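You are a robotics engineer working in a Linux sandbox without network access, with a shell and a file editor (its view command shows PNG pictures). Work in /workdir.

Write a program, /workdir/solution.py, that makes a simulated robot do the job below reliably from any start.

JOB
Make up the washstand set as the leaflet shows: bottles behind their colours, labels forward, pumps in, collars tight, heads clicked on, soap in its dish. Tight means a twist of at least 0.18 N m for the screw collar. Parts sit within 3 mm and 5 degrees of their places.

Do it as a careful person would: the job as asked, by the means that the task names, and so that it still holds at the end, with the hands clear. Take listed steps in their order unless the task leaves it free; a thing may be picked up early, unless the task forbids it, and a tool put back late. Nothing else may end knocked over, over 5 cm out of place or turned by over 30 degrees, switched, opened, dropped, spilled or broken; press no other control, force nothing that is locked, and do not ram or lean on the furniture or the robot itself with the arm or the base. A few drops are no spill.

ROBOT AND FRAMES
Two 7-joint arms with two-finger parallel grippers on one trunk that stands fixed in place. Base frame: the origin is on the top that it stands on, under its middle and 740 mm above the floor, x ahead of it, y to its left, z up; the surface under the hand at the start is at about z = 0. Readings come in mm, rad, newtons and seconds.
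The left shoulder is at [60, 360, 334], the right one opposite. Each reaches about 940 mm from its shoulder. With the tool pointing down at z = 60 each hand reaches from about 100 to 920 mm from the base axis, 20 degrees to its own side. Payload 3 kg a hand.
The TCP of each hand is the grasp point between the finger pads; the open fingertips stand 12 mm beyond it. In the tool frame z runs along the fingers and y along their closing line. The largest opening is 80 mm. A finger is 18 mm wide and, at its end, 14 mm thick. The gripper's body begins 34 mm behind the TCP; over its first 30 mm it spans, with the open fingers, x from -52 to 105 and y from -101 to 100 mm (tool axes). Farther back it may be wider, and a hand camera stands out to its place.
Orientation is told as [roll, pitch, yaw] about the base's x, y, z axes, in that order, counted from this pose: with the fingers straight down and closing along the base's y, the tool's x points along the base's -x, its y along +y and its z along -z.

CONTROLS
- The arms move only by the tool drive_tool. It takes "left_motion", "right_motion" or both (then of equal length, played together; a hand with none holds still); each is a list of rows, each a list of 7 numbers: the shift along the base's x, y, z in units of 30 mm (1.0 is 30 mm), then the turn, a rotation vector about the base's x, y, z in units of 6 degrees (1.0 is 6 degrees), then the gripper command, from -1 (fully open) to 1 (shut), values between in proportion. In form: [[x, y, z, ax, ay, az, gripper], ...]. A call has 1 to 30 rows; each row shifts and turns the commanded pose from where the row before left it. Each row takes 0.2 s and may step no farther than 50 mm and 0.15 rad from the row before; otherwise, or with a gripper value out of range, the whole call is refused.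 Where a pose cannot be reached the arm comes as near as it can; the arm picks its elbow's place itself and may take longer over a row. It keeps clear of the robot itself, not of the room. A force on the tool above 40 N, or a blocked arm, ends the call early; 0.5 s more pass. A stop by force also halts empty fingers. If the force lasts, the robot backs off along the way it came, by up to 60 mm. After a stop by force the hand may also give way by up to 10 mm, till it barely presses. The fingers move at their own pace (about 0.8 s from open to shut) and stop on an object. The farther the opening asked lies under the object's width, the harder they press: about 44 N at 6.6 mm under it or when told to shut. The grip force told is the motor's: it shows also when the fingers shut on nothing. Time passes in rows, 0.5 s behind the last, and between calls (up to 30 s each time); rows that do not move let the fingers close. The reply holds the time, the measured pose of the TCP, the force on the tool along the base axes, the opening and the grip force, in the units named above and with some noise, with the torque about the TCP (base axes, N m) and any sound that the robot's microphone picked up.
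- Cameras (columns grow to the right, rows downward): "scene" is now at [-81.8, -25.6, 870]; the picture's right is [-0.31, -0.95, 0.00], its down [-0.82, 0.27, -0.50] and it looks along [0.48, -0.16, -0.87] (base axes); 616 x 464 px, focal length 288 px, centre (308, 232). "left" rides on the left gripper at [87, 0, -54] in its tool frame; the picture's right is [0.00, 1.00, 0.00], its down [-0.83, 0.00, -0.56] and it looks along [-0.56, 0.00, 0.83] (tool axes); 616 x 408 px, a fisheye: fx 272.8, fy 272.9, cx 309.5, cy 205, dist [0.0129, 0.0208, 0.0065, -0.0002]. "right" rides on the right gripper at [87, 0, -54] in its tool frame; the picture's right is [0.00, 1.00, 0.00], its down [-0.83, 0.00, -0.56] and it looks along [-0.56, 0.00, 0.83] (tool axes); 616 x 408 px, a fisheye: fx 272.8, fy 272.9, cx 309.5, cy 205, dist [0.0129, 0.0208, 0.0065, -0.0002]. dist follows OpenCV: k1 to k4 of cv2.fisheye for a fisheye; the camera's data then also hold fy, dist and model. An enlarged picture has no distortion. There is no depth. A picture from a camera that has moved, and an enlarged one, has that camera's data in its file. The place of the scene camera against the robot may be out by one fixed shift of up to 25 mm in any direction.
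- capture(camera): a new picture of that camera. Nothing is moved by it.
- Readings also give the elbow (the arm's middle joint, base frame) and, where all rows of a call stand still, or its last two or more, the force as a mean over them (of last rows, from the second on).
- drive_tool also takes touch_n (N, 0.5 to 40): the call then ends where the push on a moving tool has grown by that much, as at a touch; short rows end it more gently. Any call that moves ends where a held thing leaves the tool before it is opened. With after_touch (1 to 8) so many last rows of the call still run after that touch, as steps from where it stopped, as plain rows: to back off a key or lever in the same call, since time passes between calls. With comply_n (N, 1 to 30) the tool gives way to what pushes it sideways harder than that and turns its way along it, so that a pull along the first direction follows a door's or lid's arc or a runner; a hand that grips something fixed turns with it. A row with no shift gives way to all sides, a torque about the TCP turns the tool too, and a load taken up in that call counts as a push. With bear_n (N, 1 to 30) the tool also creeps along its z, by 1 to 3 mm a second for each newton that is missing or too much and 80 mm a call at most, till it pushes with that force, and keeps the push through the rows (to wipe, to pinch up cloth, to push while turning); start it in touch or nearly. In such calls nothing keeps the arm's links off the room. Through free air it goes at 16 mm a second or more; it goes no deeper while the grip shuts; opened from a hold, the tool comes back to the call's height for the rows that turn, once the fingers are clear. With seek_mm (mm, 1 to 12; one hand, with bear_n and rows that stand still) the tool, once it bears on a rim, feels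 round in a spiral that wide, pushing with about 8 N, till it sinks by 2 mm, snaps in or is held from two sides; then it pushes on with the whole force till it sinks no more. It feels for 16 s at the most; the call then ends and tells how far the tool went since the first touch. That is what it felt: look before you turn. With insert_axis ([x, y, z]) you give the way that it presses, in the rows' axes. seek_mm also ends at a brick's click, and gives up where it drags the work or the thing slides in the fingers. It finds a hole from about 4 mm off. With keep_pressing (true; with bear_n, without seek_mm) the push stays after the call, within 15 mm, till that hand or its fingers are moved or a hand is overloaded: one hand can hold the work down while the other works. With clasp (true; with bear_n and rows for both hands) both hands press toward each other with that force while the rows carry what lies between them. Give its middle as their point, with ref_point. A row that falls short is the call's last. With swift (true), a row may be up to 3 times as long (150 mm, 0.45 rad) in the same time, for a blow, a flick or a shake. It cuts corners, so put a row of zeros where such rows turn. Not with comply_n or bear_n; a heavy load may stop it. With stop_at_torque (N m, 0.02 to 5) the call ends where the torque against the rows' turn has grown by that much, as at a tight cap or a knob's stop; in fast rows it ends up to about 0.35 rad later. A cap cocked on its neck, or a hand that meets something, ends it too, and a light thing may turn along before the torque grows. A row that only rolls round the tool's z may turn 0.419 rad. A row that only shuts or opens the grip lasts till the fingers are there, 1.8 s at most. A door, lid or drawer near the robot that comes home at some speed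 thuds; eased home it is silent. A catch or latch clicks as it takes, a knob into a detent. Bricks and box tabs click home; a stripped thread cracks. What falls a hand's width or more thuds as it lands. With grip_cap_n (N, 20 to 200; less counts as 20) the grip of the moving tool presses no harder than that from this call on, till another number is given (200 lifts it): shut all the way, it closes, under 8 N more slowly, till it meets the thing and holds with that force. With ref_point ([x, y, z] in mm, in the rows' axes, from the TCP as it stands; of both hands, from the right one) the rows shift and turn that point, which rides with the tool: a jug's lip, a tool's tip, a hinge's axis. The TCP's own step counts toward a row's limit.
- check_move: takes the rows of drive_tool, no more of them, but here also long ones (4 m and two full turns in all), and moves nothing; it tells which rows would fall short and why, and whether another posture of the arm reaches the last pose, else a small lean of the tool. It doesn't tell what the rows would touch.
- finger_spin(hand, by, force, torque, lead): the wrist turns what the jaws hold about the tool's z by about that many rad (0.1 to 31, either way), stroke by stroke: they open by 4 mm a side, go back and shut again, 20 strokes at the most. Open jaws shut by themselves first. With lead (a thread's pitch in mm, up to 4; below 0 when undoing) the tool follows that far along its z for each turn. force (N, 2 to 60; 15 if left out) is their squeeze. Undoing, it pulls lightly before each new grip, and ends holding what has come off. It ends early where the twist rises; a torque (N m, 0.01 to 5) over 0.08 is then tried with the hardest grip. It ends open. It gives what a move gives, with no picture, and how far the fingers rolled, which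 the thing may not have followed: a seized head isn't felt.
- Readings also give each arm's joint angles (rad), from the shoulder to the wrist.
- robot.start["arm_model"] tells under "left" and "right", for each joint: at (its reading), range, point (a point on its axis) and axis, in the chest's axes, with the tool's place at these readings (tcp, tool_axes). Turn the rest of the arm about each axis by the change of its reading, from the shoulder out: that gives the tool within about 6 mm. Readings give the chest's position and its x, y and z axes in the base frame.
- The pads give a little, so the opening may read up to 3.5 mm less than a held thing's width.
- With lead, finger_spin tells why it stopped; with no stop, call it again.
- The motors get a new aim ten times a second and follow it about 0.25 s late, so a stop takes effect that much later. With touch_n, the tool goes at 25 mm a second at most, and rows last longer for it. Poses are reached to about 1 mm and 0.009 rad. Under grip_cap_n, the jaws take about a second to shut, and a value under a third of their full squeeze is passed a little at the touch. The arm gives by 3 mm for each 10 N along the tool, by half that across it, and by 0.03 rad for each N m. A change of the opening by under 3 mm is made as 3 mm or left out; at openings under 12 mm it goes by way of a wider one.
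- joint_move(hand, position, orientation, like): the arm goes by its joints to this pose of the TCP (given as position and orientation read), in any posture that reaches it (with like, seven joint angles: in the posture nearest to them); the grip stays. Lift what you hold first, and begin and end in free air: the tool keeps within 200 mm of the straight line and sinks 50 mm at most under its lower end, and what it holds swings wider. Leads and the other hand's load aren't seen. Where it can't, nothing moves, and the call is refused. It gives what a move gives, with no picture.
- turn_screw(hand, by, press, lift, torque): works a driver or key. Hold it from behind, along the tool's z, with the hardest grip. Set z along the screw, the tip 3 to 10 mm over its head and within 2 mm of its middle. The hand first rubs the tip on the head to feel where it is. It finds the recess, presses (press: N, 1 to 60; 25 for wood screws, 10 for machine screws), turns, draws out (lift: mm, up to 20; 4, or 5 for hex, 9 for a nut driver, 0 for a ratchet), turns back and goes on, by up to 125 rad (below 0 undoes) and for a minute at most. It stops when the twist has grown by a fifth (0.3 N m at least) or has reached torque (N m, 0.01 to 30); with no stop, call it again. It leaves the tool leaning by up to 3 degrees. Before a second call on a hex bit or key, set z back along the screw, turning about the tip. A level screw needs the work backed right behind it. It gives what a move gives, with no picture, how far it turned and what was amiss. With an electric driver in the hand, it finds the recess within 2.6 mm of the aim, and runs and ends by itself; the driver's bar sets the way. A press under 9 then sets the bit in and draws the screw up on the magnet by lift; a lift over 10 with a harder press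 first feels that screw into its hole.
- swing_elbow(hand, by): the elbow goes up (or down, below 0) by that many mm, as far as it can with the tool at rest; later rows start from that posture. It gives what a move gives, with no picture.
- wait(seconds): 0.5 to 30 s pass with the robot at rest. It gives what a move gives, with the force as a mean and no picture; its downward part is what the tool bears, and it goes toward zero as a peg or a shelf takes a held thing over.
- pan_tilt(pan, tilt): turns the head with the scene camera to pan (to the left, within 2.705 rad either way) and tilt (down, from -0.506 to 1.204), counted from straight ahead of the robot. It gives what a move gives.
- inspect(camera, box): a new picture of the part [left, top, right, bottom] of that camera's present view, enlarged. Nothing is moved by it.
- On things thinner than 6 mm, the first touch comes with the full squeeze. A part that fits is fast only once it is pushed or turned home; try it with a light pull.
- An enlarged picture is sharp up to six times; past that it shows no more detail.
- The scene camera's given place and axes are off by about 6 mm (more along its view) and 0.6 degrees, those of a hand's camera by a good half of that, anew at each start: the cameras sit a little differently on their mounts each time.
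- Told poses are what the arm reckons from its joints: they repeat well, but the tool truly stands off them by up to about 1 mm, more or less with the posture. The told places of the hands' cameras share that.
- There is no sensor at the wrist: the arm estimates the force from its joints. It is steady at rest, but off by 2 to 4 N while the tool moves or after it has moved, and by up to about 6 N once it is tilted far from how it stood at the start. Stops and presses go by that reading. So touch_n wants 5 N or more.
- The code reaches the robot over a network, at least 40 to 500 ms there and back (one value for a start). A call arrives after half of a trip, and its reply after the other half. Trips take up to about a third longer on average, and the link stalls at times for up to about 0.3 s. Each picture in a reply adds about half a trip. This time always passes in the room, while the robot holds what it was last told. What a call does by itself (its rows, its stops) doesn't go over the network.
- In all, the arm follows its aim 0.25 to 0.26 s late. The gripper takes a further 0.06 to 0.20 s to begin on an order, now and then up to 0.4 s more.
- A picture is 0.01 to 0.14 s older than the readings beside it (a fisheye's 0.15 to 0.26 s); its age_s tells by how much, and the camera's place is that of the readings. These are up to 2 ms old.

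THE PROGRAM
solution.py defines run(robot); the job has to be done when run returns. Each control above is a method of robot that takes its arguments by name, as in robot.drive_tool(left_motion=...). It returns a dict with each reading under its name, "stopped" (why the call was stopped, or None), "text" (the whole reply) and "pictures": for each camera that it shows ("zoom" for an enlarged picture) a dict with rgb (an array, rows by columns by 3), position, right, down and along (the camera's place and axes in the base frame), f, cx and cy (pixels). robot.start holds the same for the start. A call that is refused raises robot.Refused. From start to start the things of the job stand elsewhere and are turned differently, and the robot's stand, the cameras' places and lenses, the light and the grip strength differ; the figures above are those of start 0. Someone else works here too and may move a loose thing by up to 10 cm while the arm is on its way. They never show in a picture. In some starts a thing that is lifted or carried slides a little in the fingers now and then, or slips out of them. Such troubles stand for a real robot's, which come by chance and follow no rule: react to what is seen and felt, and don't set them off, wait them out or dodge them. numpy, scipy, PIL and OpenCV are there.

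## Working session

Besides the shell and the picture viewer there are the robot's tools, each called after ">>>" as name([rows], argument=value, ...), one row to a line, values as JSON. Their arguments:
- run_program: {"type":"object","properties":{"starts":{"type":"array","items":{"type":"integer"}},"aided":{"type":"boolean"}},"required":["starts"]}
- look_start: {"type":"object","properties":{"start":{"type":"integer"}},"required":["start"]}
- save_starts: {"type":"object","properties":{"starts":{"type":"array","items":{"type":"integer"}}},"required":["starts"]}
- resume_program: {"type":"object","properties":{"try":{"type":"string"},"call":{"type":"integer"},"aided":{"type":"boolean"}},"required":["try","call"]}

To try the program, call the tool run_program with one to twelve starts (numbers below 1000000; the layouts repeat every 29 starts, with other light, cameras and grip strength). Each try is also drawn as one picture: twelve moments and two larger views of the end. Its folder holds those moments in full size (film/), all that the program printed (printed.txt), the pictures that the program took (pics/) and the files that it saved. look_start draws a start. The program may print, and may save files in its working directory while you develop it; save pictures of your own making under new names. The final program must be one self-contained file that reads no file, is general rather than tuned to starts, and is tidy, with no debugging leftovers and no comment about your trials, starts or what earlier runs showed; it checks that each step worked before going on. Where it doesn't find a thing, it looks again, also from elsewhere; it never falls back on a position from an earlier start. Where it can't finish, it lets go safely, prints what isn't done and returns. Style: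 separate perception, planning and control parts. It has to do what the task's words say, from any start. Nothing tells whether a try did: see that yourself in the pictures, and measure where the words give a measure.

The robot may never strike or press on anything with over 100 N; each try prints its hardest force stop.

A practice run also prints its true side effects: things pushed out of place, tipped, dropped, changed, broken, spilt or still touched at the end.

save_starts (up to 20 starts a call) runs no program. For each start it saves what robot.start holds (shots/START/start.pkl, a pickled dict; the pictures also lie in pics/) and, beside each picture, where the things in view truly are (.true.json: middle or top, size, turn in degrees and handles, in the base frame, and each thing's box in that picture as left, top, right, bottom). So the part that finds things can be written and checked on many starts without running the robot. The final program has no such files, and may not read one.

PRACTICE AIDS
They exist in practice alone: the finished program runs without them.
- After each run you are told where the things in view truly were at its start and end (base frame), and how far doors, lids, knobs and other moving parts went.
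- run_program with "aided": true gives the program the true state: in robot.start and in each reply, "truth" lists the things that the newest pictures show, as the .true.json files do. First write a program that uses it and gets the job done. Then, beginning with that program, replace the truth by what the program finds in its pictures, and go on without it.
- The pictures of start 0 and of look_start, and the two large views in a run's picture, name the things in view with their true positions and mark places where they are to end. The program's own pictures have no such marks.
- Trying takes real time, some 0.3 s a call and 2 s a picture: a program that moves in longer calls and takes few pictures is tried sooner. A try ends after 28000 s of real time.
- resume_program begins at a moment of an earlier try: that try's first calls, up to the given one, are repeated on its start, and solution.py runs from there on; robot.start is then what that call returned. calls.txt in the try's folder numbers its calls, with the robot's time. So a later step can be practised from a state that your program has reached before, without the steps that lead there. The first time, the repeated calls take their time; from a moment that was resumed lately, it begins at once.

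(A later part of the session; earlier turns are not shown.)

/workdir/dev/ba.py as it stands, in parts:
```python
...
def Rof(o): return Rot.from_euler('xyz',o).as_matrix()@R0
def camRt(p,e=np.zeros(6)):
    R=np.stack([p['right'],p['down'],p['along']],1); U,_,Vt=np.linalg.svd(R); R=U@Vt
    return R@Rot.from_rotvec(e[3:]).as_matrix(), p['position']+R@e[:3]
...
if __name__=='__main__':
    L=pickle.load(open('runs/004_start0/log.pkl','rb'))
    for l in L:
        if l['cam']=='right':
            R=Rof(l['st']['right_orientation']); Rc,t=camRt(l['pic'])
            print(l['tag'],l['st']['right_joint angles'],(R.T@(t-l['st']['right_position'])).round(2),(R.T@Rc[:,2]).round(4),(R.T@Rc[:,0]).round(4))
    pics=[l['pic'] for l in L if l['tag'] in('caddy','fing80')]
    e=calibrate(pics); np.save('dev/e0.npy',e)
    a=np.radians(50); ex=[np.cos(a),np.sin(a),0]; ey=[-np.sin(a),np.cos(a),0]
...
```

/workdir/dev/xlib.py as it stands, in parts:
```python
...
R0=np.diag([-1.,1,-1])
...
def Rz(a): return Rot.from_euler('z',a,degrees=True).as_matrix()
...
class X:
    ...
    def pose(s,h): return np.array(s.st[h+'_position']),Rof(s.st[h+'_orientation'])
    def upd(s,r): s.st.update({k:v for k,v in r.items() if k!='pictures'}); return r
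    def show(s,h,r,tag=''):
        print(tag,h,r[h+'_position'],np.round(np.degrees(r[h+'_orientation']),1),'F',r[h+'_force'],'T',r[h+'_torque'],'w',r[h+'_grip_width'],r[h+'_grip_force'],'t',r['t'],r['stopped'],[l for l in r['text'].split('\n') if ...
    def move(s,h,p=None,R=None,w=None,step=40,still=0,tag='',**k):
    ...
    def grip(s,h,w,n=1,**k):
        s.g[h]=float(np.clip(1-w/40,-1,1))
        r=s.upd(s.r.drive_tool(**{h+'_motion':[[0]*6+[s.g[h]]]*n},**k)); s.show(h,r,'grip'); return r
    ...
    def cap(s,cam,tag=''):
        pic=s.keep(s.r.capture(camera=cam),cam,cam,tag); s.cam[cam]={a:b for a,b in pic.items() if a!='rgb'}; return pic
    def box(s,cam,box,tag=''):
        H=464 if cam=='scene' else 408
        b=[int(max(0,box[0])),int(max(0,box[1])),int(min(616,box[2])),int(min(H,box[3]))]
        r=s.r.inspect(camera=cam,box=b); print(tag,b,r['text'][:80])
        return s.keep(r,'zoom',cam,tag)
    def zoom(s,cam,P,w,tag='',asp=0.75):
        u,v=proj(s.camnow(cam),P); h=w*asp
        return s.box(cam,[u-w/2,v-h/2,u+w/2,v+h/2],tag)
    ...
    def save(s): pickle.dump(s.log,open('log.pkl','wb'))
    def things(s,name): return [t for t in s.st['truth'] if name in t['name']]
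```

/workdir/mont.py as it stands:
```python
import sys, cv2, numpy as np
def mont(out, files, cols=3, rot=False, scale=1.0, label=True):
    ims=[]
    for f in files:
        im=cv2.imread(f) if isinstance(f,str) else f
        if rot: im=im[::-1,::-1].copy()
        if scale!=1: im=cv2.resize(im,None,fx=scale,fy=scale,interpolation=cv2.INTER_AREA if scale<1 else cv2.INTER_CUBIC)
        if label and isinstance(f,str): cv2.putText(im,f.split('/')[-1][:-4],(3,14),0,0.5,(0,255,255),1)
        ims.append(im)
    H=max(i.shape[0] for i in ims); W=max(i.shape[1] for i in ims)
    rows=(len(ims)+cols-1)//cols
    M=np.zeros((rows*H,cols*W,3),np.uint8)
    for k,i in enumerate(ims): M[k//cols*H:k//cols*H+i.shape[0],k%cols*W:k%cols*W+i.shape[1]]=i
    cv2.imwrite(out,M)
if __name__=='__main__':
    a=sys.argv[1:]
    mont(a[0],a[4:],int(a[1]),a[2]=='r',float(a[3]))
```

View /workdir/tmp/a.png

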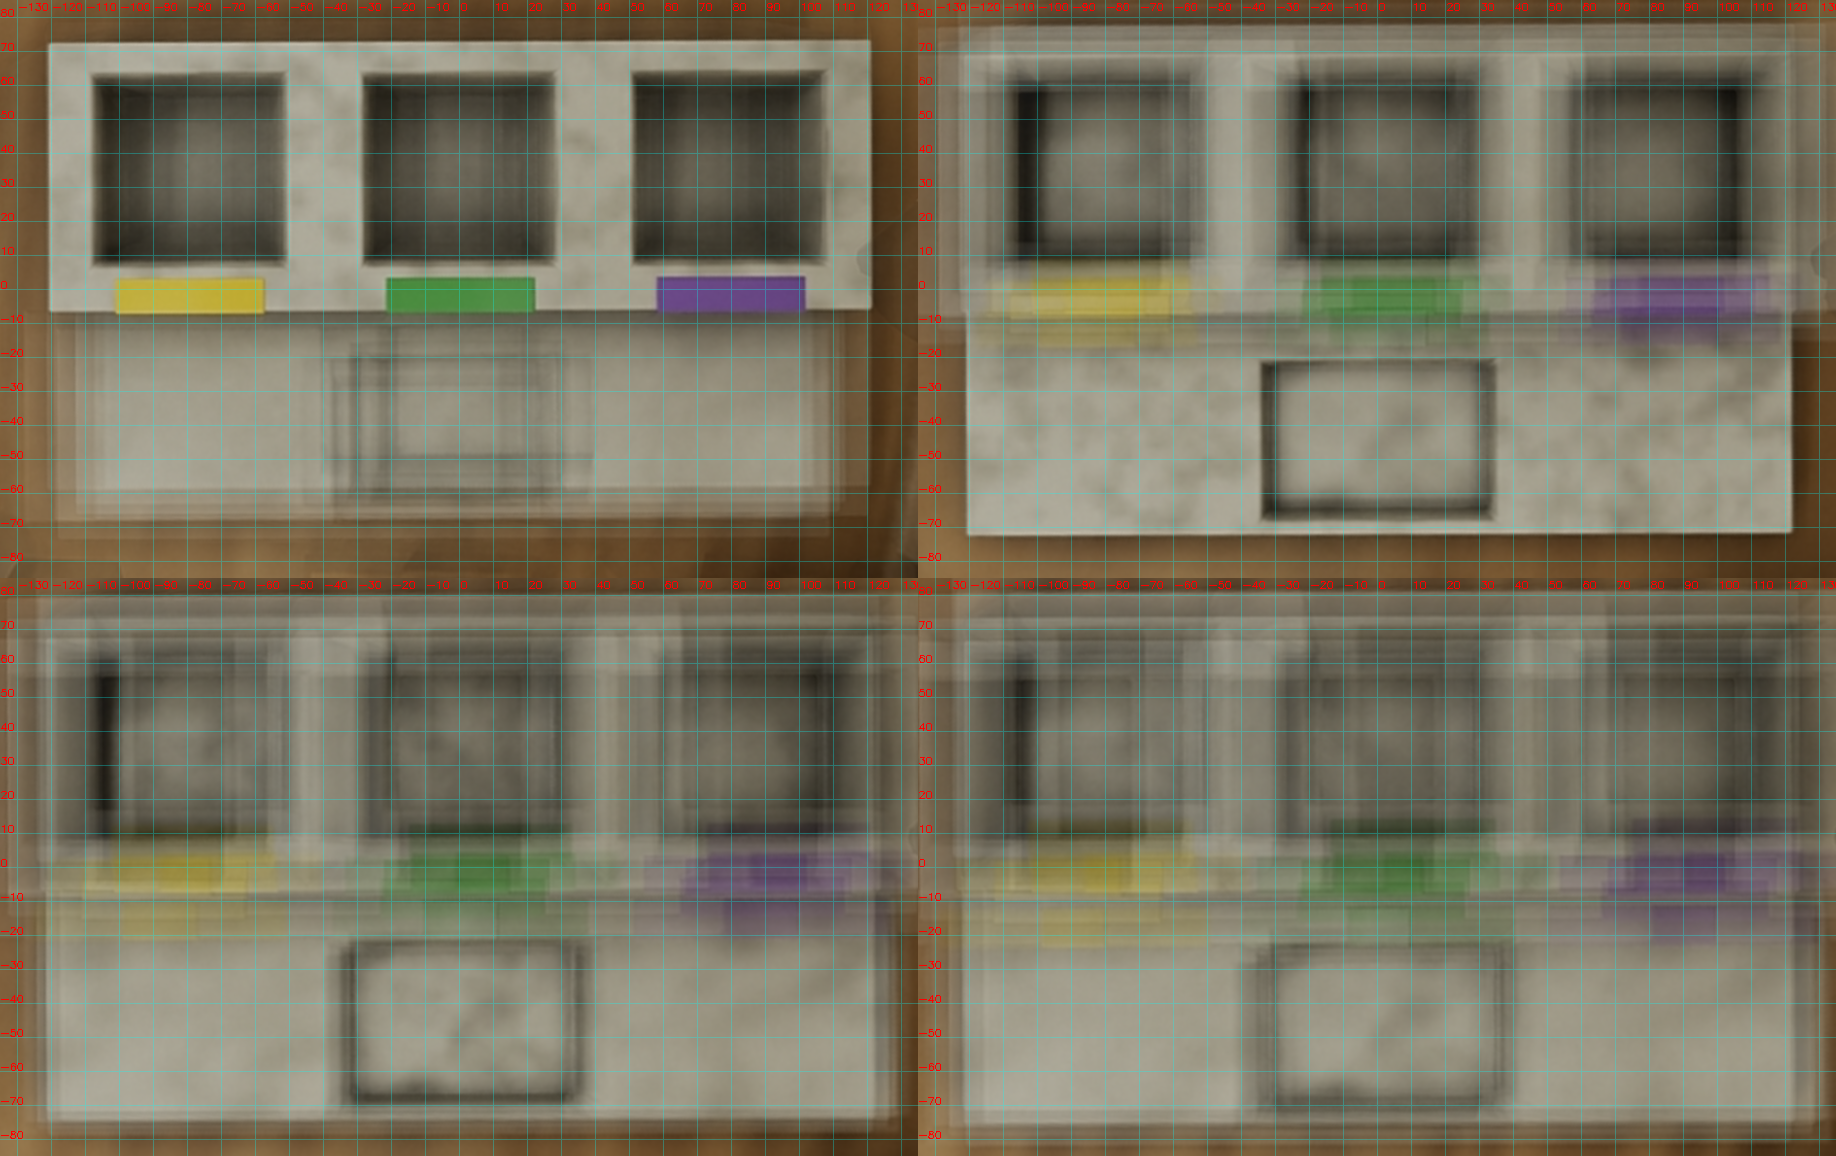

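```bash
cd /workdir; cat > dev/ba2.py <<'EOF'
import sys; sys.path.insert(0,'dev')
from ba import *
from scipy.ndimage import map_coordinates, gaussian_filter
def cam(l,e,mode):
    p=l['pic']
    if mode=='tool':
        R=Rof(l['st']['right_orientation']); Rc=R@np.array([[0,1,0],[-.8267,0,-.5626],[-.5626,0,.8267]]).T; t=l['st']['right_position']+R@[86.5,0,-53.9]
    else: Rc,t=camRt(p)
    return Rc@Rot.from_rotvec(e[3:6]).as_matrix(), t+Rc@e[:3], p['f']*(1+e[6])
def pj(l,P,e,mode):
    R,t,f=cam(l,e,mode); d=(P-t)@R; p=l['pic']
    return np.stack([p['cx']-.5+f*d[:,0]/d[:,2],p['cy']-.5+f*d[:,1]/d[:,2]],1)
def segs(g):
    W,yb,ym,yf,zt,zl,ph,py,pp,dw,dh,dy=g
    S=[]
    def rect(cx,cy,a,b,z):
        c=[(cx-a,cy-b,z),(cx+a,cy-b,z),(cx+a,cy+b,z),(cx-a,cy+b,z)]
        for i in range(4): S.append((c[i],c[(i+1)%4]))
    S+=[((-W,yb,zt),(W,yb,zt)),((-W,yb,zt),(-W,ym,zt)),((W,yb,zt),(W,ym,zt)),((-W,yf,zl),(W,yf,zl)),((-W,yf,zl),(-W,-25,zl)),((W,yf,zl),(W,-25,zl))]
    for k in (-1,0,1): rect(k*pp,py,ph,ph,zt)
    rect(0,dy,dw,dh,zl)
    S=np.array(S,float); t=np.linspace(.12,.88,14)[None,:,None]
    return (S[:,:1]*(1-t)+S[:,1:]*t).reshape(-1,3), np.repeat(S[:,1]-S[:,0],14,0)
L=[l for l in pickle.load(open('runs/004_start0/log.pkl','rb')) if l['tag']=='caddy']
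for mode,fixf in (('cam',1),('cam',0),('tool',1),('tool',0)):
    x=np.r_[np.load('dev/e0.npy'),0,432,-274,50.2, 121,73,-6.3,-73,36,18,28.5,35.3,79.5,34.5,23.5,-44.7]
    def world(x):
        P,T=segs(x[10:]); R=Rot.from_euler('z',x[9],degrees=True).as_matrix(); return P@R.T+[x[7],x[8],0],T@R.T
    for it in range(4):
        P,T=world(x); obs=[]
        for l in L:
            uv=pj(l,P,x,mode); t=pj(l,P+T*1e-3,x,mode)-uv; n=np.stack([-t[:,1],t[:,0]],1); n/=np.linalg.norm(n,axis=1)[:,None]
            s=np.arange(-4,4.01,.25); Q=uv[:,None]+n[:,None]*s[None,:,None]
            pr=np.stack([map_coordinates(gaussian_filter(l['pic']['rgb'][...,c].astype(float),.7),[Q[...,1],Q[...,0]],order=3) for c in range(3)],-1)
            G=np.linalg.norm(np.gradient(pr,axis=1),axis=2); k=G.argmax(1); ok=(k>1)&(k<len(s)-2)&(G.max(1)>2.5)
            obs.append((ok,(uv+n*s[k][:,None])[ok],n[ok]))
        def res(x):
            P,_=world(x)
            return np.r_[np.concatenate([((pj(l,P[ok],x,mode)-q)*n).sum(1) for l,(ok,q,n) in zip(L,obs)]),(x[11]+x[13])*100,(x[12]+6.3),x[6]*1e5*fixf]
        r=least_squares(res,x,loss='soft_l1',f_scale=.3,x_scale='jac'); x=r.x
    print(mode,'fixf',fixf,'n',len(r.fun),'med',np.median(abs(r.fun)).round(3),'t',x[:3].round(2),'r',np.degrees(x[3:6]).round(3),'f',x[6].round(4),'pose',x[7:10].round(2),'g',x[10:].round(2))
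EOF
python3 dev/ba2.py
```

```text
cam fixf 1 n 2403 med 0.262 t [-4.17 -0.53 -2.22] r [-0.02  -0.481  0.262] f 0.0 pose [ 431.63 -273.53   49.98] g [121.58  72.68  -6.3  -72.68  36.16  18.78  28.21  35.35  79.85  34.66
  23.71 -45.07]
cam fixf 0 n 2405 med 0.267 t [-4.18 -0.62 -2.33] r [-0.04  -0.476  0.254] f 0.0019 pose [ 431.63 -273.52   49.99] g [121.41  72.57  -6.3  -72.57  36.16  18.8   28.17  35.29  79.75  34.6
  23.68 -45.01]
tool fixf 1 n 2390 med 0.265 t [-3.75 -0.59 -1.63] r [ 0.018 -0.54   0.447] f -0.0 pose [ 431.23 -274.1    49.76] g [121.4   72.57  -6.3  -72.57  35.89  18.39  28.18  35.3   79.7   34.63
  23.64 -44.93]
tool fixf 0 n 2390 med 0.263 t [-3.74 -0.52 -1.54] r [ 0.035 -0.545  0.459] f -0.0023 pose [ 431.24 -274.1    49.74] g [121.63  72.71  -6.3  -72.71  35.9   18.38  28.23  35.37  79.84  34.7
  23.68 -45.  ]
```

```bash
cd /workdir; cat > dev/x3.py <<'EOF'
def run(robot):
    x=X(robot)
    try: go(x,robot)
    finally: x.save()
def yawto(x,p,yaw,cur,**k):
    p0=x.pose('right')[0]; n=int(abs(yaw-cur)//120)+1
    for i in range(1,n+1): x.move('right',p0+(np.array(p)-p0)*i/n,Rz(cur+(yaw-cur)*i/n)@R0,**k)
    return yaw
def go(x,robot):
    H='right'
    x.move('left',[528,-30,420]); x.move('left',[330,135,700])
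    print(x.st['left_joint angles'],x.st['left_elbow'])
    C=np.array([431.6,-273.6,0]); Rc=Rz(50); cur=0
    B=[([255,68],28,-1),([140,29],-28,0),([329,-16],199,1)]
    x.move(H,[400,-250,300])
    for b,yaw,k in B:
        cur=yawto(x,[*b,260],yaw,cur)
        x.move(H,[*b,170],still=2); x.zoom(H,[*b,70],200,'bottle',1.0)
        x.move(H,[*b,86],still=2); x.grip(H,0,grip_cap_n=25)
        x.move(H,[*b,240],still=2); x.zoom(H,[*b,215],250,'heldbottle',1.0)
        P=C+Rc@[80*k,35.4,0]
        cur=yawto(x,[P[0],P[1],240],50,cur)
        x.move(H,[P[0],P[1],135],still=2); x.zoom(H,[P[0],P[1],60],200,'overpocket',1.0)
        x.move(H,[P[0],P[1],80],step=5,touch_n=6,tag='down')
        x.grip(H,80); x.move(H,[P[0],P[1],260],still=2); x.zoom(H,[P[0],P[1],80],200,'placed',1.0); print(x.things('bottle'))
    I=[[614,-295],[656,-338],[698,-381]]
    for i,b in enumerate(I):
        cur=yawto(x,[*b,300],44,cur)
        x.move(H,[*b,190],w=40,still=2); x.zoom(H,[*b,140],110,'insert',1.0)
        x.move(H,[*b,141],still=2); x.grip(H,0,grip_cap_n=25)
        x.move(H,[*b,290],still=2); x.zoom(H,[*b,240],260,'heldinsert',1.0);print(x.things('insert'))
        P=C+Rc@[80*(1-i),35.4,0]
        cur=yawto(x,[P[0],P[1],290],-40,cur)
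        x.move(H,[P[0],P[1],255],still=2); x.zoom(H,[P[0],P[1],125],100,'overmouth',1.0)
        x.move(H,[P[0],P[1],185],step=15,tag='in')
        x.move(H,[P[0],P[1],125],step=5,touch_n=6,tag='down')
        x.grip(H,40); x.move(H,[P[0],P[1],200],still=2); x.zoom(H,[P[0],P[1],130],110,'placed',1.0); print(x.things('insert'))
        x.move(H,[P[0],P[1],300])
EOF
cat dev/xlib.py dev/x3.py > solution.py
```

```text
(no output)
```

>>> run_program(starts=[0], aided=true)

```text
start 0: the program ran to its end; ended at 152 s after 95 calls; force stops 0; side effects: none; picture: runs/005_start0/film.png
truly, at the start (base frame, mm): cement caddy middle [432.0, -274.0, 18.0], turned 50.0 degrees; yellow pump bottle middle [255.0, 68.0, 57.0], turned 28.0 degrees; pump insert middle [614.0, -295.0, 89.0], turned -46.0 degrees; green pump bottle middle [140.0, 29.0, 57.0], turned -28.0 degrees; pump insert middle [656.0, -338.0, 89.0], turned -46.0 degrees; purple pump bottle middle [329.0, -16.0, 57.0], turned -161.0 degrees; pump insert middle [698.0, -381.0, 89.0], turned -46.0 degrees; pink soap cake middle [115.0, -130.0, 12.0], turned 127.0 degrees; screw collar middle [402.0, -482.0, 9.0], turned -61.0 degrees; pump head middle [535.0, -356.0, 20.0], turned 24.0 degrees; screw collar middle [458.0, -516.0, 9.0], turned -18.0 degrees; pump head middle [583.0, -405.0, 20.0], turned 138.0 degrees; screw collar middle [487.0, -596.0, 9.0], turned -19.0 degrees; pump head middle [629.0, -447.0, 20.0], turned 138.0 degrees; washstand set leaflet middle [560.0, 8.0, 133.0], turned -51.0 degrees; peg board middle [575.0, -414.0, 8.0], turned -42.0 degrees
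truly, at the end (base frame, mm): cement caddy middle [432.0, -274.0, 18.0], turned 50.0 degrees; yellow pump bottle middle [354.0, -312.0, 69.0], turned 50.0 degrees; pump insert middle [456.0, -190.0, 90.0], turned -130.0 degrees; green pump bottle middle [405.0, -250.0, 69.0], turned 50.0 degrees; pump insert middle [404.0, -250.0, 90.0], turned -129.0 degrees; purple pump bottle middle [456.0, -190.0, 69.0], turned 50.0 degrees; pump insert middle [354.0, -311.0, 90.0], turned -130.0 degrees; pink soap cake middle [115.0, -130.0, 12.0], turned 127.0 degrees; screw collar middle [402.0, -482.0, 9.0], turned -61.0 degrees; pump head middle [535.0, -356.0, 20.0], turned 24.0 degrees; screw collar middle [458.0, -516.0, 9.0], turned -18.0 degrees; pump head middle [583.0, -405.0, 20.0], turned 138.0 degrees; screw collar middle [487.0, -596.0, 9.0], turned -19.0 degrees; pump head middle [629.0, -447.0, 20.0], turned 138.0 degrees; peg board middle [575.0, -414.0, 8.0], turned -42.0 degrees; pump stand middle [656.0, -338.0, 62.0], turned -46.0 degrees
4.5 None []
grip right [698.3, -381.0, 140.7] [-0.1 -0.2 44.1] F [-1.2, 0.0, -0.8] T [-0.13, -0.11, -0.02] w 12.9 25.6 t 136.6 None []
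 right [697.5, -381.1, 290.9] [-0.1 -0.2 44.1] F [0.3, 1.5, -0.4] T [-0.18, 0.03, 0.08] w 12.9 25.7 t 138.5 None []
heldinsert [179, 100, 439, 360] 1.96 times; it has an f, cx and cy of its own
[{'name': 'pump insert', 'centre': [456.0, -190.0, 90.0], 'size': [24.0, 24.0, 139.0], 'yaw': -130.0, 'tilt': 0, 'foot_top_z': [20.0, 159.0]}, {'name': 'pump insert', 'centre': [404.0, -250.0, 90.0], 'size': [24.0, 24.0, 139.0], 'yaw': -129.0, 'tilt': 0, 'foot_top_z': [20.0, 159.0]}, {'name': 'pump insert', 'centre': [697.0, -382.0, 239.0], 'size': [24.0, 24.0, 139.0], 'yaw': -46.0, 'tilt': 0, 'foot_top_z': [169.0, 308.0]}]
 right [353.5, -312.1, 288.5] [ -0.1   0.1 -40. ] F [1.4, -0.1, -1.9] T [-0.03, 0.28, 0.05] w 12.9 25.9 t 141.8 None []
 right [353.4, -311.9, 256.3] [ -0.1   0.1 -39.9] F [0.8, 0.2, -0.3] T [-0.06, 0.11, -0.12] w 12.9 25.2 t 143.1 None []
overmouth [259, 111, 359, 211] 5.86 times; it has an f, cx and cy of its own
in right [352.3, -311.6, 184.0] [ -0.1   0.1 -40. ] F [0.9, -0.2, -0.4] T [-0.11, 0.05, 0.01] w 12.9 25.5 t 145.1 None []
down right [354.1, -311.7, 140.9] [  0.    0.1 -39.9] F [0.3, 0.0, 0.7] T [0.04, 0.03, 0.1] w 12.9 25.1 t 147.9 stopped in row 11 (right hand): the force on the tool changed by as much as was asked; the commanded pose now lies on the row's line, as far along as the tool got ["stopped in row 11 (right hand): the force on the tool changed by as much as was asked; the commanded pose now lies on the row's line, as far along as the tool got"]
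grip right [354.0, -311.8, 140.8] [ -0.1   0.1 -39.9] F [0.2, -0.2, -0.9] T [0.01, 0.03, 0.1] w 39.9 0.0 t 149.3 None []
 right [352.3, -312.4, 200.4] [ -0.1   0.1 -39.9] F [-0.1, -0.8, -1.0] T [-0.04, -0.04, 0.09] w 39.9 0.0 t 150.8 None []
placed [256, 153, 366, 263] 5.44 times; it has an f, cx and cy of its own
[{'name': 'pump insert', 'centre': [456.0, -190.0, 90.0], 'size': [24.0, 24.0, 139.0], 'yaw': -130.0, 'tilt': 0, 'foot_top_z': [20.0, 159.0]}, {'name': 'pump insert', 'centre': [404.0, -250.0, 90.0], 'size': [24.0, 24.0, 139.0], 'yaw': -129.0, 'tilt': 0, 'foot_top_z': [20.0, 159.0]}, {'name': 'pump insert', 'centre': [354.0, -311.0, 90.0], 'size': [24.0, 24.0, 139.0], 'yaw': -130.0, 'tilt': 0, 'foot_top_z': [20.0, 159.0]}]
 right [353.3, -312.1, 299.7] [  0.    0.  -39.9] F [0.3, -0.3, -0.7] T [-0.03, 0.08, 0.21] w 39.9 0.1 t 152.3 None []
```

```bash
cd /workdir; grep -v "^\[{\|times;" runs/005_start0/printed.txt | cut -c1-140 | head -42; cat > dev/ml.py <<'EOF'
import sys,pickle,cv2; sys.path.insert(0,'.')
from mont import mont
L=pickle.load(open(sys.argv[1]+'/log.pkl','rb')); ims=[]
for a in sys.argv[5:]:
    idx=range(int(a.split(':')[0]),min(len(L),int(a.split(':')[1]))) if ':' in a else [int(a)] if a.lstrip('-').isdigit() else [i for i,l in enumerate(L) if l['tag'].startswith(a)]
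    for i in idx:
        l=L[i]; im=l['pic']['rgb'][:,:,::-1]
        im=(im[::-1,::-1] if l['cam']!='scene' else im).copy(); s=float(sys.argv[4])
        im=cv2.resize(im,None,fx=s,fy=s,interpolation=cv2.INTER_AREA); cv2.putText(im,f"{i} {l['tag']}",(3,14),0,.5,(0,255,255),1); ims.append(im)
mont(sys.argv[2],ims,int(sys.argv[3]))
EOF
python3 dev/ml.py runs/005_start0 tmp/a.png 4 .75 0:4 12:16
```

```text
 left [527.9, -30.1, 420.3] [0. 0. 0.] F [0.7, 0.3, -0.4] T [-0.23, 0.17, -0.11] w 80.0 0.1 t 1.2 None []
 left [329.5, 134.5, 700.2] [-0.1 -0.1  0. ] F [0.9, -1.0, -1.1] T [-0.07, 0.14, -0.02] w 80.0 0.0 t 3.9 None []
[0.592, -0.382, 0.066, 1.477, 0.028, 2.044, 0.667] [23.2, 379.0, 658.3]
 right [399.7, -250.0, 300.5] [-0.1  0.1  0. ] F [0.1, -0.4, -1.1] T [-0.07, -0.11, -0.09] w 80.0 0.0 t 6.2 None []
 right [254.3, 67.6, 260.1] [-0.1 -0.1 27.9] F [0.0, -2.0, -0.1] T [0.22, 0.04, -0.01] w 80.0 0.0 t 8.7 None []
 right [255.3, 68.0, 169.9] [ 0.   0.  27.9] F [0.2, -0.3, 0.5] T [0.01, -0.01, 0.01] w 80.0 0.0 t 10.4 None []
 right [255.3, 67.3, 85.6] [ 0.   0.  27.9] F [1.7, -0.3, -1.4] T [-0.08, 0.15, 0.2] w 80.0 0.0 t 12.3 None []
grip right [255.4, 67.3, 85.6] [ 0.   0.  27.9] F [1.9, -0.4, -0.9] T [-0.1, 0.15, 0.2] w 51.6 21.7 t 14.7 None []
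 right [253.9, 68.5, 239.8] [ 0.   0.  27.9] F [0.5, -1.0, -1.2] T [0.09, 0.08, 0.01] w 51.6 21.4 t 16.6 None []
 right [353.5, -312.5, 239.8] [ 0.  -0.2 50.1] F [-0.9, -0.9, -1.4] T [-0.06, -0.12, -0.02] w 51.6 21.6 t 19.6 None []
 right [353.0, -311.8, 135.0] [ 0.1  0.1 50. ] F [0.5, -0.5, -0.7] T [0.05, -0.03, -0.08] w 51.6 21.3 t 21.3 None []
down right [353.4, -311.6, 97.2] [ 0.1  0.1 50.1] F [-2.8, 0.2, 4.7] T [0.01, -0.19, 0.0] w 51.6 21.3 t 24.3 stopped in row 10 (right hand):
grip right [353.4, -311.7, 97.2] [ 0.1  0.1 50.1] F [-0.2, -0.1, -1.3] T [-0.02, -0.13, -0.01] w 79.6 0.1 t 25.6 None []
 right [352.6, -312.7, 260.3] [ 0.1  0.1 50. ] F [-0.1, 0.4, -1.2] T [-0.11, -0.02, 0.06] w 79.6 0.1 t 27.7 None []
 right [140.8, 29.1, 259.9] [ -0.2  -0.1 -28.1] F [1.6, 0.5, -1.7] T [0.05, 0.16, 0.13] w 79.6 0.0 t 31.3 None []
 right [139.3, 29.6, 171.0] [ -0.1   0.1 -27.9] F [1.6, -0.4, 1.1] T [0.08, 0.18, 0.0] w 79.6 0.1 t 33.0 None []
 right [140.5, 28.7, 85.7] [ -0.1   0.1 -27.8] F [1.0, -0.3, 0.6] T [0.06, 0.16, 0.03] w 79.6 0.0 t 37.8 None []
grip right [140.5, 28.7, 85.7] [  0.1   0.1 -27.8] F [0.9, -0.4, 1.1] T [0.08, 0.17, 0.02] w 51.6 21.5 t 40.1 None []
 right [140.7, 28.7, 240.1] [ -0.1   0.  -27.8] F [1.5, 0.3, -0.6] T [0.05, 0.13, -0.01] w 51.6 21.7 t 42.0 None []
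 right [403.6, -251.1, 239.8] [-0.2  0.1 49.8] F [-0.1, 0.3, -1.4] T [-0.11, 0.01, -0.04] w 51.6 21.7 t 45.1 None []
 right [404.3, -250.9, 135.3] [ 0.1  0.  49.9] F [0.9, 0.2, -1.8] T [-0.12, -0.02, 0.03] w 51.6 21.7 t 46.8 None []
down right [404.9, -250.3, 98.1] [ 0.   0.  49.9] F [1.2, 1.1, 0.3] T [-0.36, 0.1, 0.13] w 51.6 21.1 t 49.8 stopped in row 10 (right hand): 
grip right [404.9, -250.3, 98.0] [ 0.1  0.  49.9] F [1.0, 1.2, -0.1] T [-0.36, 0.11, 0.13] w 79.6 0.2 t 51.0 None []
 right [403.7, -251.0, 259.4] [ 0.1  0.  49.9] F [-0.1, 0.6, -0.2] T [0.01, 0.04, 0.03] w 79.6 0.0 t 53.1 None []
 right [367.4, -133.2, 259.7] [1.000e-01 1.000e-01 1.247e+02] F [-0.4, 0.2, -0.5] T [0.09, -0.09, 0.03] w 79.6 0.1 t 56.1 None []
 right [329.6, -15.5, 259.4] [  -0.2   -0.2 -161.2] F [-1.2, -1.4, -0.1] T [0.1, -0.12, -0.01] w 79.6 0.1 t 58.9 None []
 right [329.0, -16.5, 170.3] [-1.000e-01 -2.000e-01 -1.611e+02] F [1.2, -0.2, -0.6] T [-0.03, 0.04, 0.0] w 79.6 0.0 t 60.6 None []
 right [329.0, -16.0, 86.0] [  -0.2   -0.2 -161.1] F [0.3, 0.1, -0.2] T [-0.19, 0.04, 0.08] w 79.6 0.0 t 62.6 None []
grip right [329.0, -16.1, 85.9] [-1.000e-01 -2.000e-01 -1.611e+02] F [0.3, 0.1, -0.2] T [-0.2, 0.02, 0.08] w 51.6 21.9 t 64.7 None []
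 right [328.6, -16.4, 240.4] [-1.000e-01 -2.000e-01 -1.611e+02] F [-1.2, 0.6, -1.0] T [-0.07, -0.2, 0.08] w 51.6 21.2 t 66.6 None []
 right [393.0, -103.5, 240.1] [ 1.000e-01 -1.000e-01  1.247e+02] F [-1.6, 0.1, -2.3] T [0.06, -0.07, 0.03] w 51.6 22.1 t 69.6 None []
 right [456.1, -188.7, 240.1] [-0.1 -0.1 50.1] F [0.1, -0.3, -1.2] T [-0.01, 0.02, 0.0] w 51.6 21.4 t 72.3 None []
 right [455.4, -189.7, 134.8] [ 0.  -0.2 50. ] F [-0.8, 0.4, -0.4] T [-0.25, -0.19, 0.0] w 51.6 21.2 t 74.0 None []
down right [456.0, -189.6, 97.5] [ 0.  -0.1 50. ] F [-1.4, -0.4, -0.1] T [-0.03, -0.21, 0.03] w 51.6 22.1 t 76.9 stopped in row 9 (right han
grip right [456.0, -189.6, 97.5] [ 0.  -0.2 50. ] F [-1.2, -0.2, -1.0] T [-0.01, -0.2, 0.03] w 79.6 0.0 t 78.0 None []
 right [455.2, -190.1, 260.3] [ 0.  -0.1 50. ] F [-0.1, -1.0, -0.2] T [-0.04, -0.11, 0.03] w 79.6 0.0 t 80.1 None []
 right [614.4, -295.1, 299.6] [ 0.2  0.3 43.9] F [0.4, 0.0, -1.1] T [-0.05, -0.12, 0.09] w 79.6 0.1 t 82.2 None []
 right [614.1, -294.4, 190.1] [-0.1  0.2 43.8] F [0.2, -0.9, -0.8] T [0.04, -0.18, -0.04] w 45.8 0.0 t 83.9 None []
 right [614.2, -295.6, 141.1] [-0.1  0.1 43.8] F [-0.1, 0.9, 1.1] T [-0.15, 0.08, 0.05] w 39.6 0.1 t 85.7 None []
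grip right [614.2, -295.7, 141.1] [-0.1  0.1 43.8] F [0.0, 0.8, 1.2] T [-0.15, 0.1, 0.05] w 12.9 25.9 t 87.8 None []
 right [613.3, -294.7, 290.4] [-0.1  0.2 43.8] F [0.6, -0.9, -1.7] T [0.1, 0.12, -0.04] w 12.9 25.4 t 89.7 None []
 right [456.3, -189.5, 289.7] [  0.1  -0.1 -39.9] F [-0.4, -1.2, 0.2] T [0.03, -0.18, 0.1] w 12.9 26.2 t 92.9 None []
```

View /workdir/tmp/a.png

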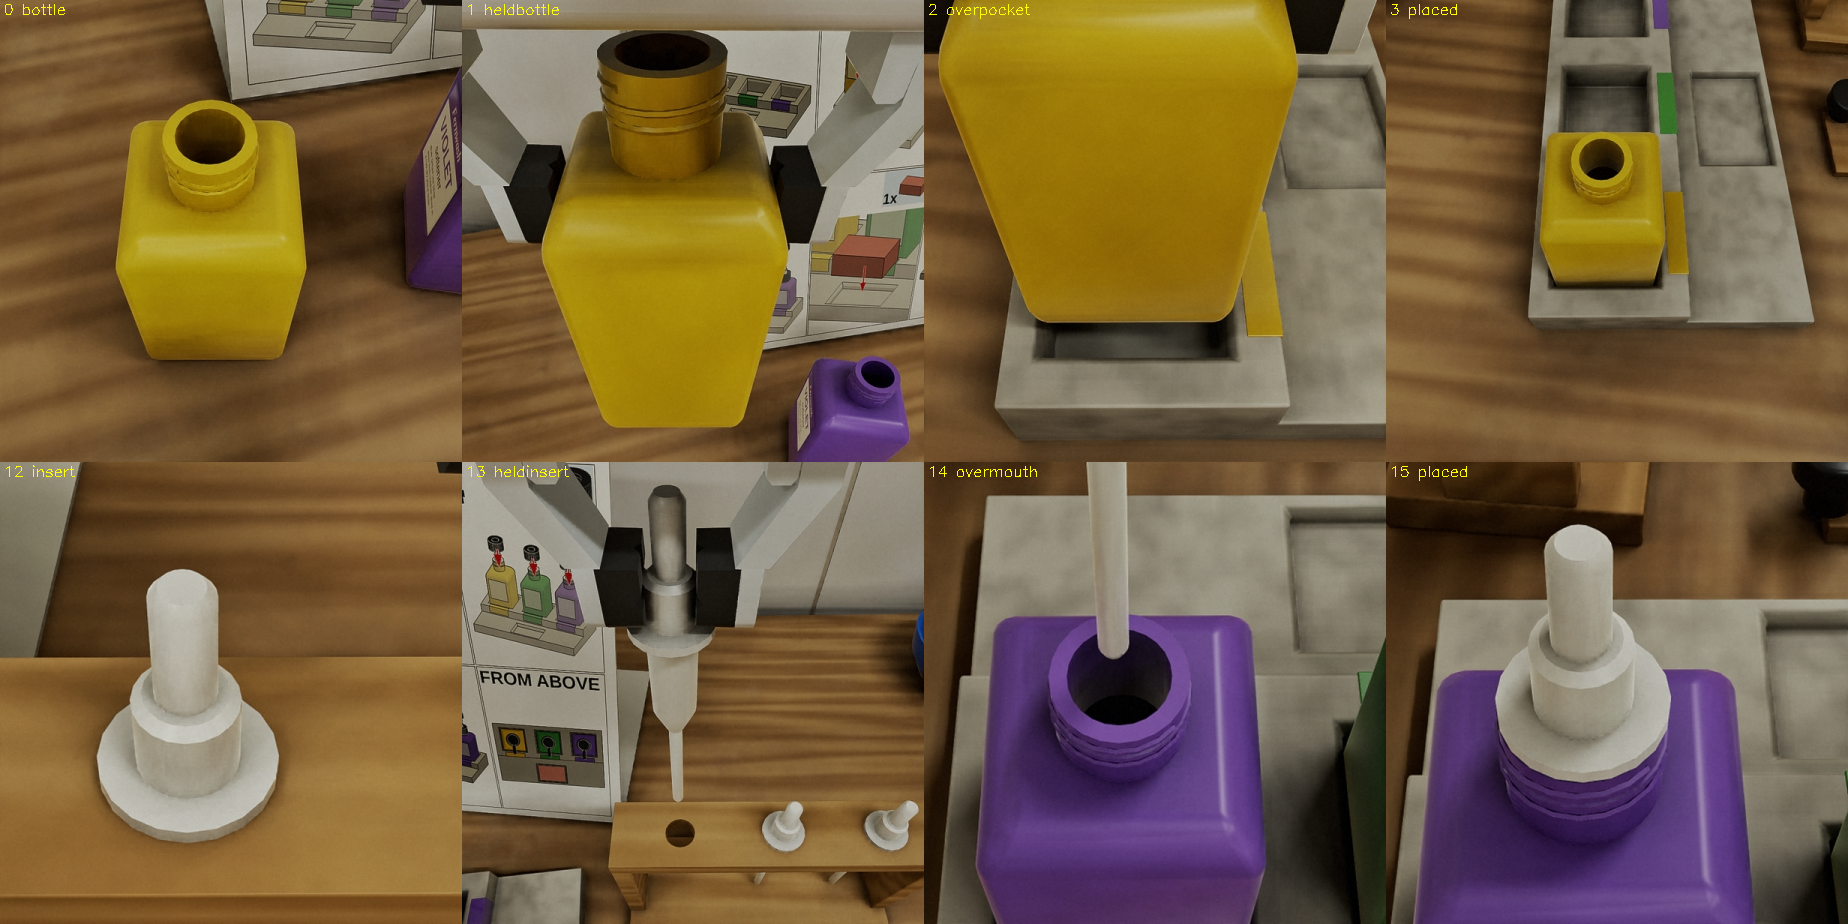

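```bash
cd /workdir; cat > dev/x4.py <<'EOF'
def run(robot):
    x=X(robot)
    try: go(x,robot)
    finally: x.save()
def yawto(x,p,yaw,cur,**k):
    p0=x.pose('right')[0]; n=int(abs(yaw-cur)//120)+1
    for i in range(1,n+1): x.move('right',p0+(np.array(p)-p0)*i/n,Rz(cur+(yaw-cur)*i/n)@R0,**k)
    return yaw
def near(x,name,P): 
    print([(t['centre'],t['yaw'],t['tilt'],t['foot_top_z'],{k:v for k,v in t.items() if k not in('name','centre','size','yaw','tilt','foot_top_z')}) for t in x.things(name) if np.hypot(t['centre'][0]-P[0],t['centre'][1]-P[1])<30])
def go(x,robot):
    H='right'; cur=-40; x.cap(H)
    C=np.array([431.6,-273.6,0]); Rc=Rz(50)
    for i,b in enumerate([[402,-482],[458,-516],[487,-596]]):
        cur=yawto(x,[*b,220],-20,cur)
        x.move(H,[*b,60],w=50,still=2); x.zoom(H,[*b,10],110,'collar',1.0)
        x.move(H,[*b,18.5],still=2); x.grip(H,0,grip_cap_n=25)
        x.move(H,[*b,220],still=2); x.zoom(H,[*b,212],150,'heldcollar',1.0)
        P=C+Rc@[80*(1-i),35.4,0]
        cur=yawto(x,[P[0],P[1],220],50,cur)
        x.move(H,[P[0],P[1],185],still=2);x.move(H,[P[0],P[1],185],still=2); x.zoom(H,[P[0],P[1],160],170,'overstem',1.0)
        x.move(H,[P[0],P[1],150],step=5,touch_n=6,tag='down')
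        x.move(H,[P[0],P[1],120],step=2,touch_n=6,tag='down'); x.zoom(H,[P[0],P[1],125],170,'down',1.0); near(x,'collar',P)
        if i==0:
            for k in range(3):
                r=x.upd(robot.finger_spin(hand=H,by=6.28,force=20,torque=0.25,lead=3)); x.show(H,r,'spin'); x.zoom(H,[P[0],P[1],125],170,'spun',1.0); near(x,'collar',P); near(x,'bottle',P)
                if k==0: print(r['text'], list(r))
            x.g[H]=1-50/40
        elif i==1:
            for k in range(16):
                r=x.upd(robot.drive_tool(right_motion=[[0,0,-0.125/30,0,0,-2.5,1]]*3,stop_at_torque=0.25)); x.show(H,r,'turn')
                if k%3==2 or r['stopped']: x.zoom(H,[P[0],P[1],125],170,'turned',1.0); near(x,'collar',P); near(x,'bottle',P)
                if r['stopped']: break
                if k%3==2:
                    x.grip(H,42); x.upd(robot.drive_tool(right_motion=[[0,0,0,0,0,2.5,x.g[H]]]*9)); x.grip(H,0)
        else:
            r=x.upd(robot.finger_spin(hand=H,by=25,force=20,torque=0.3,lead=3)); x.show(H,r,'spin'); x.zoom(H,[P[0],P[1],125],170,'spun',1.0); near(x,'collar',P); near(x,'bottle',P)
        x.grip(H,50); cur=np.degrees(x.st['right_orientation'][2]); print(x.st['right_joint angles'])
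        x.move(H,[P[0],P[1],185],still=2); x.zoom(H,[P[0],P[1],130],130,'placed',1.0); near(x,'collar',P); near(x,'insert',P); print(x.things('caddy'))
        x.move(H,[P[0],P[1],220])
EOF
cat dev/xlib.py dev/x4.py > solution.py; sed -i 's/"scene"/"scene"/' solution.py; python3 - <<'EOF'
import re
s=open('/workdir/dev/xlib.py').read()
s=s.replace("print(tag,b,r['text'][:80])","pass").replace("r['t'],r['stopped'],[l for","r['t'],[l[:260] for").replace("np.round(np.degrees(r[h+'_orientation']),1)","np.round(np.degrees(r[h+'_orientation']),1).tolist()")
open('/workdir/dev/xlib.py','w').write(s)
EOF
cat dev/xlib.py dev/x4.py > solution.py
```

```text
(no output)
```

>>> resume_program(try="005_start0", call=95, aided=true)

```text
start 0: the program ran to its end; ended at 398 s after 72 calls; force stops 0; side effects: none; picture: runs/006_start0/film.png
truly, at the start (base frame, mm): cement caddy middle [432.0, -274.0, 18.0], turned 50.0 degrees; yellow pump bottle middle [255.0, 68.0, 57.0], turned 28.0 degrees; pump insert middle [614.0, -295.0, 89.0], turned -46.0 degrees; green pump bottle middle [140.0, 29.0, 57.0], turned -28.0 degrees; pump insert middle [656.0, -338.0, 89.0], turned -46.0 degrees; purple pump bottle middle [329.0, -16.0, 57.0], turned -161.0 degrees; pump insert middle [698.0, -381.0, 89.0], turned -46.0 degrees; pink soap cake middle [115.0, -130.0, 12.0], turned 127.0 degrees; screw collar middle [402.0, -482.0, 9.0], turned -61.0 degrees; pump head middle [535.0, -356.0, 20.0], turned 24.0 degrees; screw collar middle [458.0, -516.0, 9.0], turned -18.0 degrees; pump head middle [583.0, -405.0, 20.0], turned 138.0 degrees; screw collar middle [487.0, -596.0, 9.0], turned -19.0 degrees; pump head middle [629.0, -447.0, 20.0],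 turned 138.0 degrees; washstand set leaflet middle [560.0, 8.0, 133.0], turned -51.0 degrees; peg board middle [575.0, -414.0, 8.0], turned -42.0 degrees
truly, at the end (base frame, mm): cement caddy middle [432.0, -274.0, 18.0], turned 50.0 degrees; yellow pump bottle middle [354.0, -313.0, 69.0], turned 48.0 degrees; pump insert middle [456.0, -190.0, 90.0], turned 136.0 degrees; green pump bottle middle [405.0, -251.0, 69.0], turned 52.0 degrees; pump insert middle [405.0, -252.0, 90.0], turned -126.0 degrees; purple pump bottle middle [456.0, -190.0, 69.0], turned 50.0 degrees; pump insert middle [354.0, -313.0, 90.0], turned -122.0 degrees; pink soap cake middle [115.0, -130.0, 12.0], turned 127.0 degrees; screw collar middle [456.0, -190.0, 123.0], turned 6.0 degrees; pump head middle [535.0, -356.0, 20.0], turned 24.0 degrees; screw collar middle [405.0, -251.0, 127.0], turned -118.0 degrees; pump head middle [583.0, -405.0, 20.0], turned 138.0 degrees; screw collar middle [354.0, -313.0, 125.0], turned -9.0 degrees; pump head middle [629.0, -447.0, 20.0], turned 138.0 degrees; peg board middle [575.0, -414.0, 8.0], turned -42.0 degrees; pump stand middle [656.0, -338.0, 62.0], turned -46.0 degrees
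caddy', 'centre': [432.0, -274.0, 18.0], 'size': [244.0, 146.0, 36.0], 'yaw': 50.0, 'tilt': 0, 'foot_top_z': [0.0, 36.0]}]
 right [404.5, -250.9, 220.6] [0.1, -0.4, 14.7] F [1.6, -0.3, 0.2] T [-0.02, 0.09, -0.13] w 49.8 0.1 t 307.6 []
 right [487.9, -594.9, 219.4] [0.0, 0.0, -19.6] F [-0.2, -0.1, 0.3] T [0.04, 0.03, 0.12] w 49.8 0.0 t 310.9 []
 right [487.3, -597.0, 60.5] [0.1, 0.2, -19.7] F [0.7, -0.3, -0.3] T [-0.04, 0.09, -0.11] w 49.8 0.1 t 313.6 []
 right [486.8, -595.3, 18.0] [0.1, 0.2, -19.7] F [-0.3, -0.5, -0.9] T [-0.01, 0.1, -0.08] w 49.8 0.1 t 315.4 []
grip right [486.7, -595.4, 18.0] [0.1, 0.2, -19.7] F [-0.3, -0.6, -0.8] T [0.0, 0.11, -0.08] w 31.6 21.6 t 317.2 []
 right [487.3, -595.7, 220.6] [0.0, 0.2, -19.7] F [0.3, 0.4, 0.1] T [-0.02, 0.09, -0.08] w 31.5 26.0 t 319.6 []
 right [352.3, -312.8, 219.2] [0.0, 0.2, 50.0] F [-0.9, -0.4, -1.0] T [0.02, -0.13, -0.01] w 31.5 26.2 t 322.3 []
 right [353.9, -311.5, 185.2] [0.0, 0.2, 49.8] F [0.2, -0.4, -0.6] T [0.02, 0.04, 0.0] w 31.5 26.5 t 323.6 []
 right [353.7, -312.6, 185.1] [0.0, 0.2, 49.8] F [0.0, 0.5, -1.0] T [-0.05, 0.04, 0.08] w 31.5 26.1 t 324.9 []
down right [352.3, -311.2, 149.9] [0.0, 0.2, 49.8] F [0.9, 0.0, -1.6] T [-0.03, 0.05, -0.03] w 31.5 25.9 t 327.6 []
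down right [352.8, -312.8, 137.2] [0.1, 0.2, 49.8] F [-0.2, -0.8, 0.8] T [-0.03, -0.01, -0.1] w 31.5 26.4 t 329.9 ["stopped in row 8 (right hand): the force on the tool changed by as much as was asked; the commanded pose now lies on the row's line, as far along as the tool got"]
[([354.0, -312.0, 129.0], 51.0, 0, [120.0, 138.0], {})]
spin right [352.9, -313.6, 132.7] [-0.4, -0.5, -96.1] F [0.2, -0.1, -1.3] T [-0.02, -0.08, 0.05] w 48.6 0.0 t 394.3 ['fingers rolled: 7.348', 'strokes: 8']
[([354.0, -313.0, 125.0], -9.0, 0, [116.0, 134.0], {})]
[([354.0, -313.0, 69.0], 48.0, 0, [12.0, 125.0], {})]
grip right [352.9, -313.6, 132.7] [-0.4, -0.5, -96.1] F [0.2, -0.1, -1.4] T [-0.02, -0.07, 0.04] w 48.6 0.1 t 395.5 []
[0.494, -0.33, -0.443, 3.033, -0.349, 0.442, 2.068]
 right [353.1, -312.0, 185.8] [-0.4, -0.5, -96.1] F [0.1, 0.9, -0.3] T [-0.1, 0.01, 0.05] w 48.6 0.1 t 397.0 []
[([354.0, -313.0, 125.0], -9.0, 0, [116.0, 134.0], {})]
[([354.0, -313.0, 90.0], -122.0, 0, [20.0, 159.0], {})]
[{'name': 'cement caddy', 'centre': [432.0, -274.0, 18.0], 'size': [244.0, 146.0, 36.0], 'yaw': 50.0, 'tilt': 0, 'foot_top_z': [0.0, 36.0]}]
 right [353.1, -312.2, 220.1] [-0.4, -0.5, -96.1] F [0.0, -1.6, -1.2] T [0.13, 0.1, -0.11] w 48.6 0.0 t 398.3 []
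```

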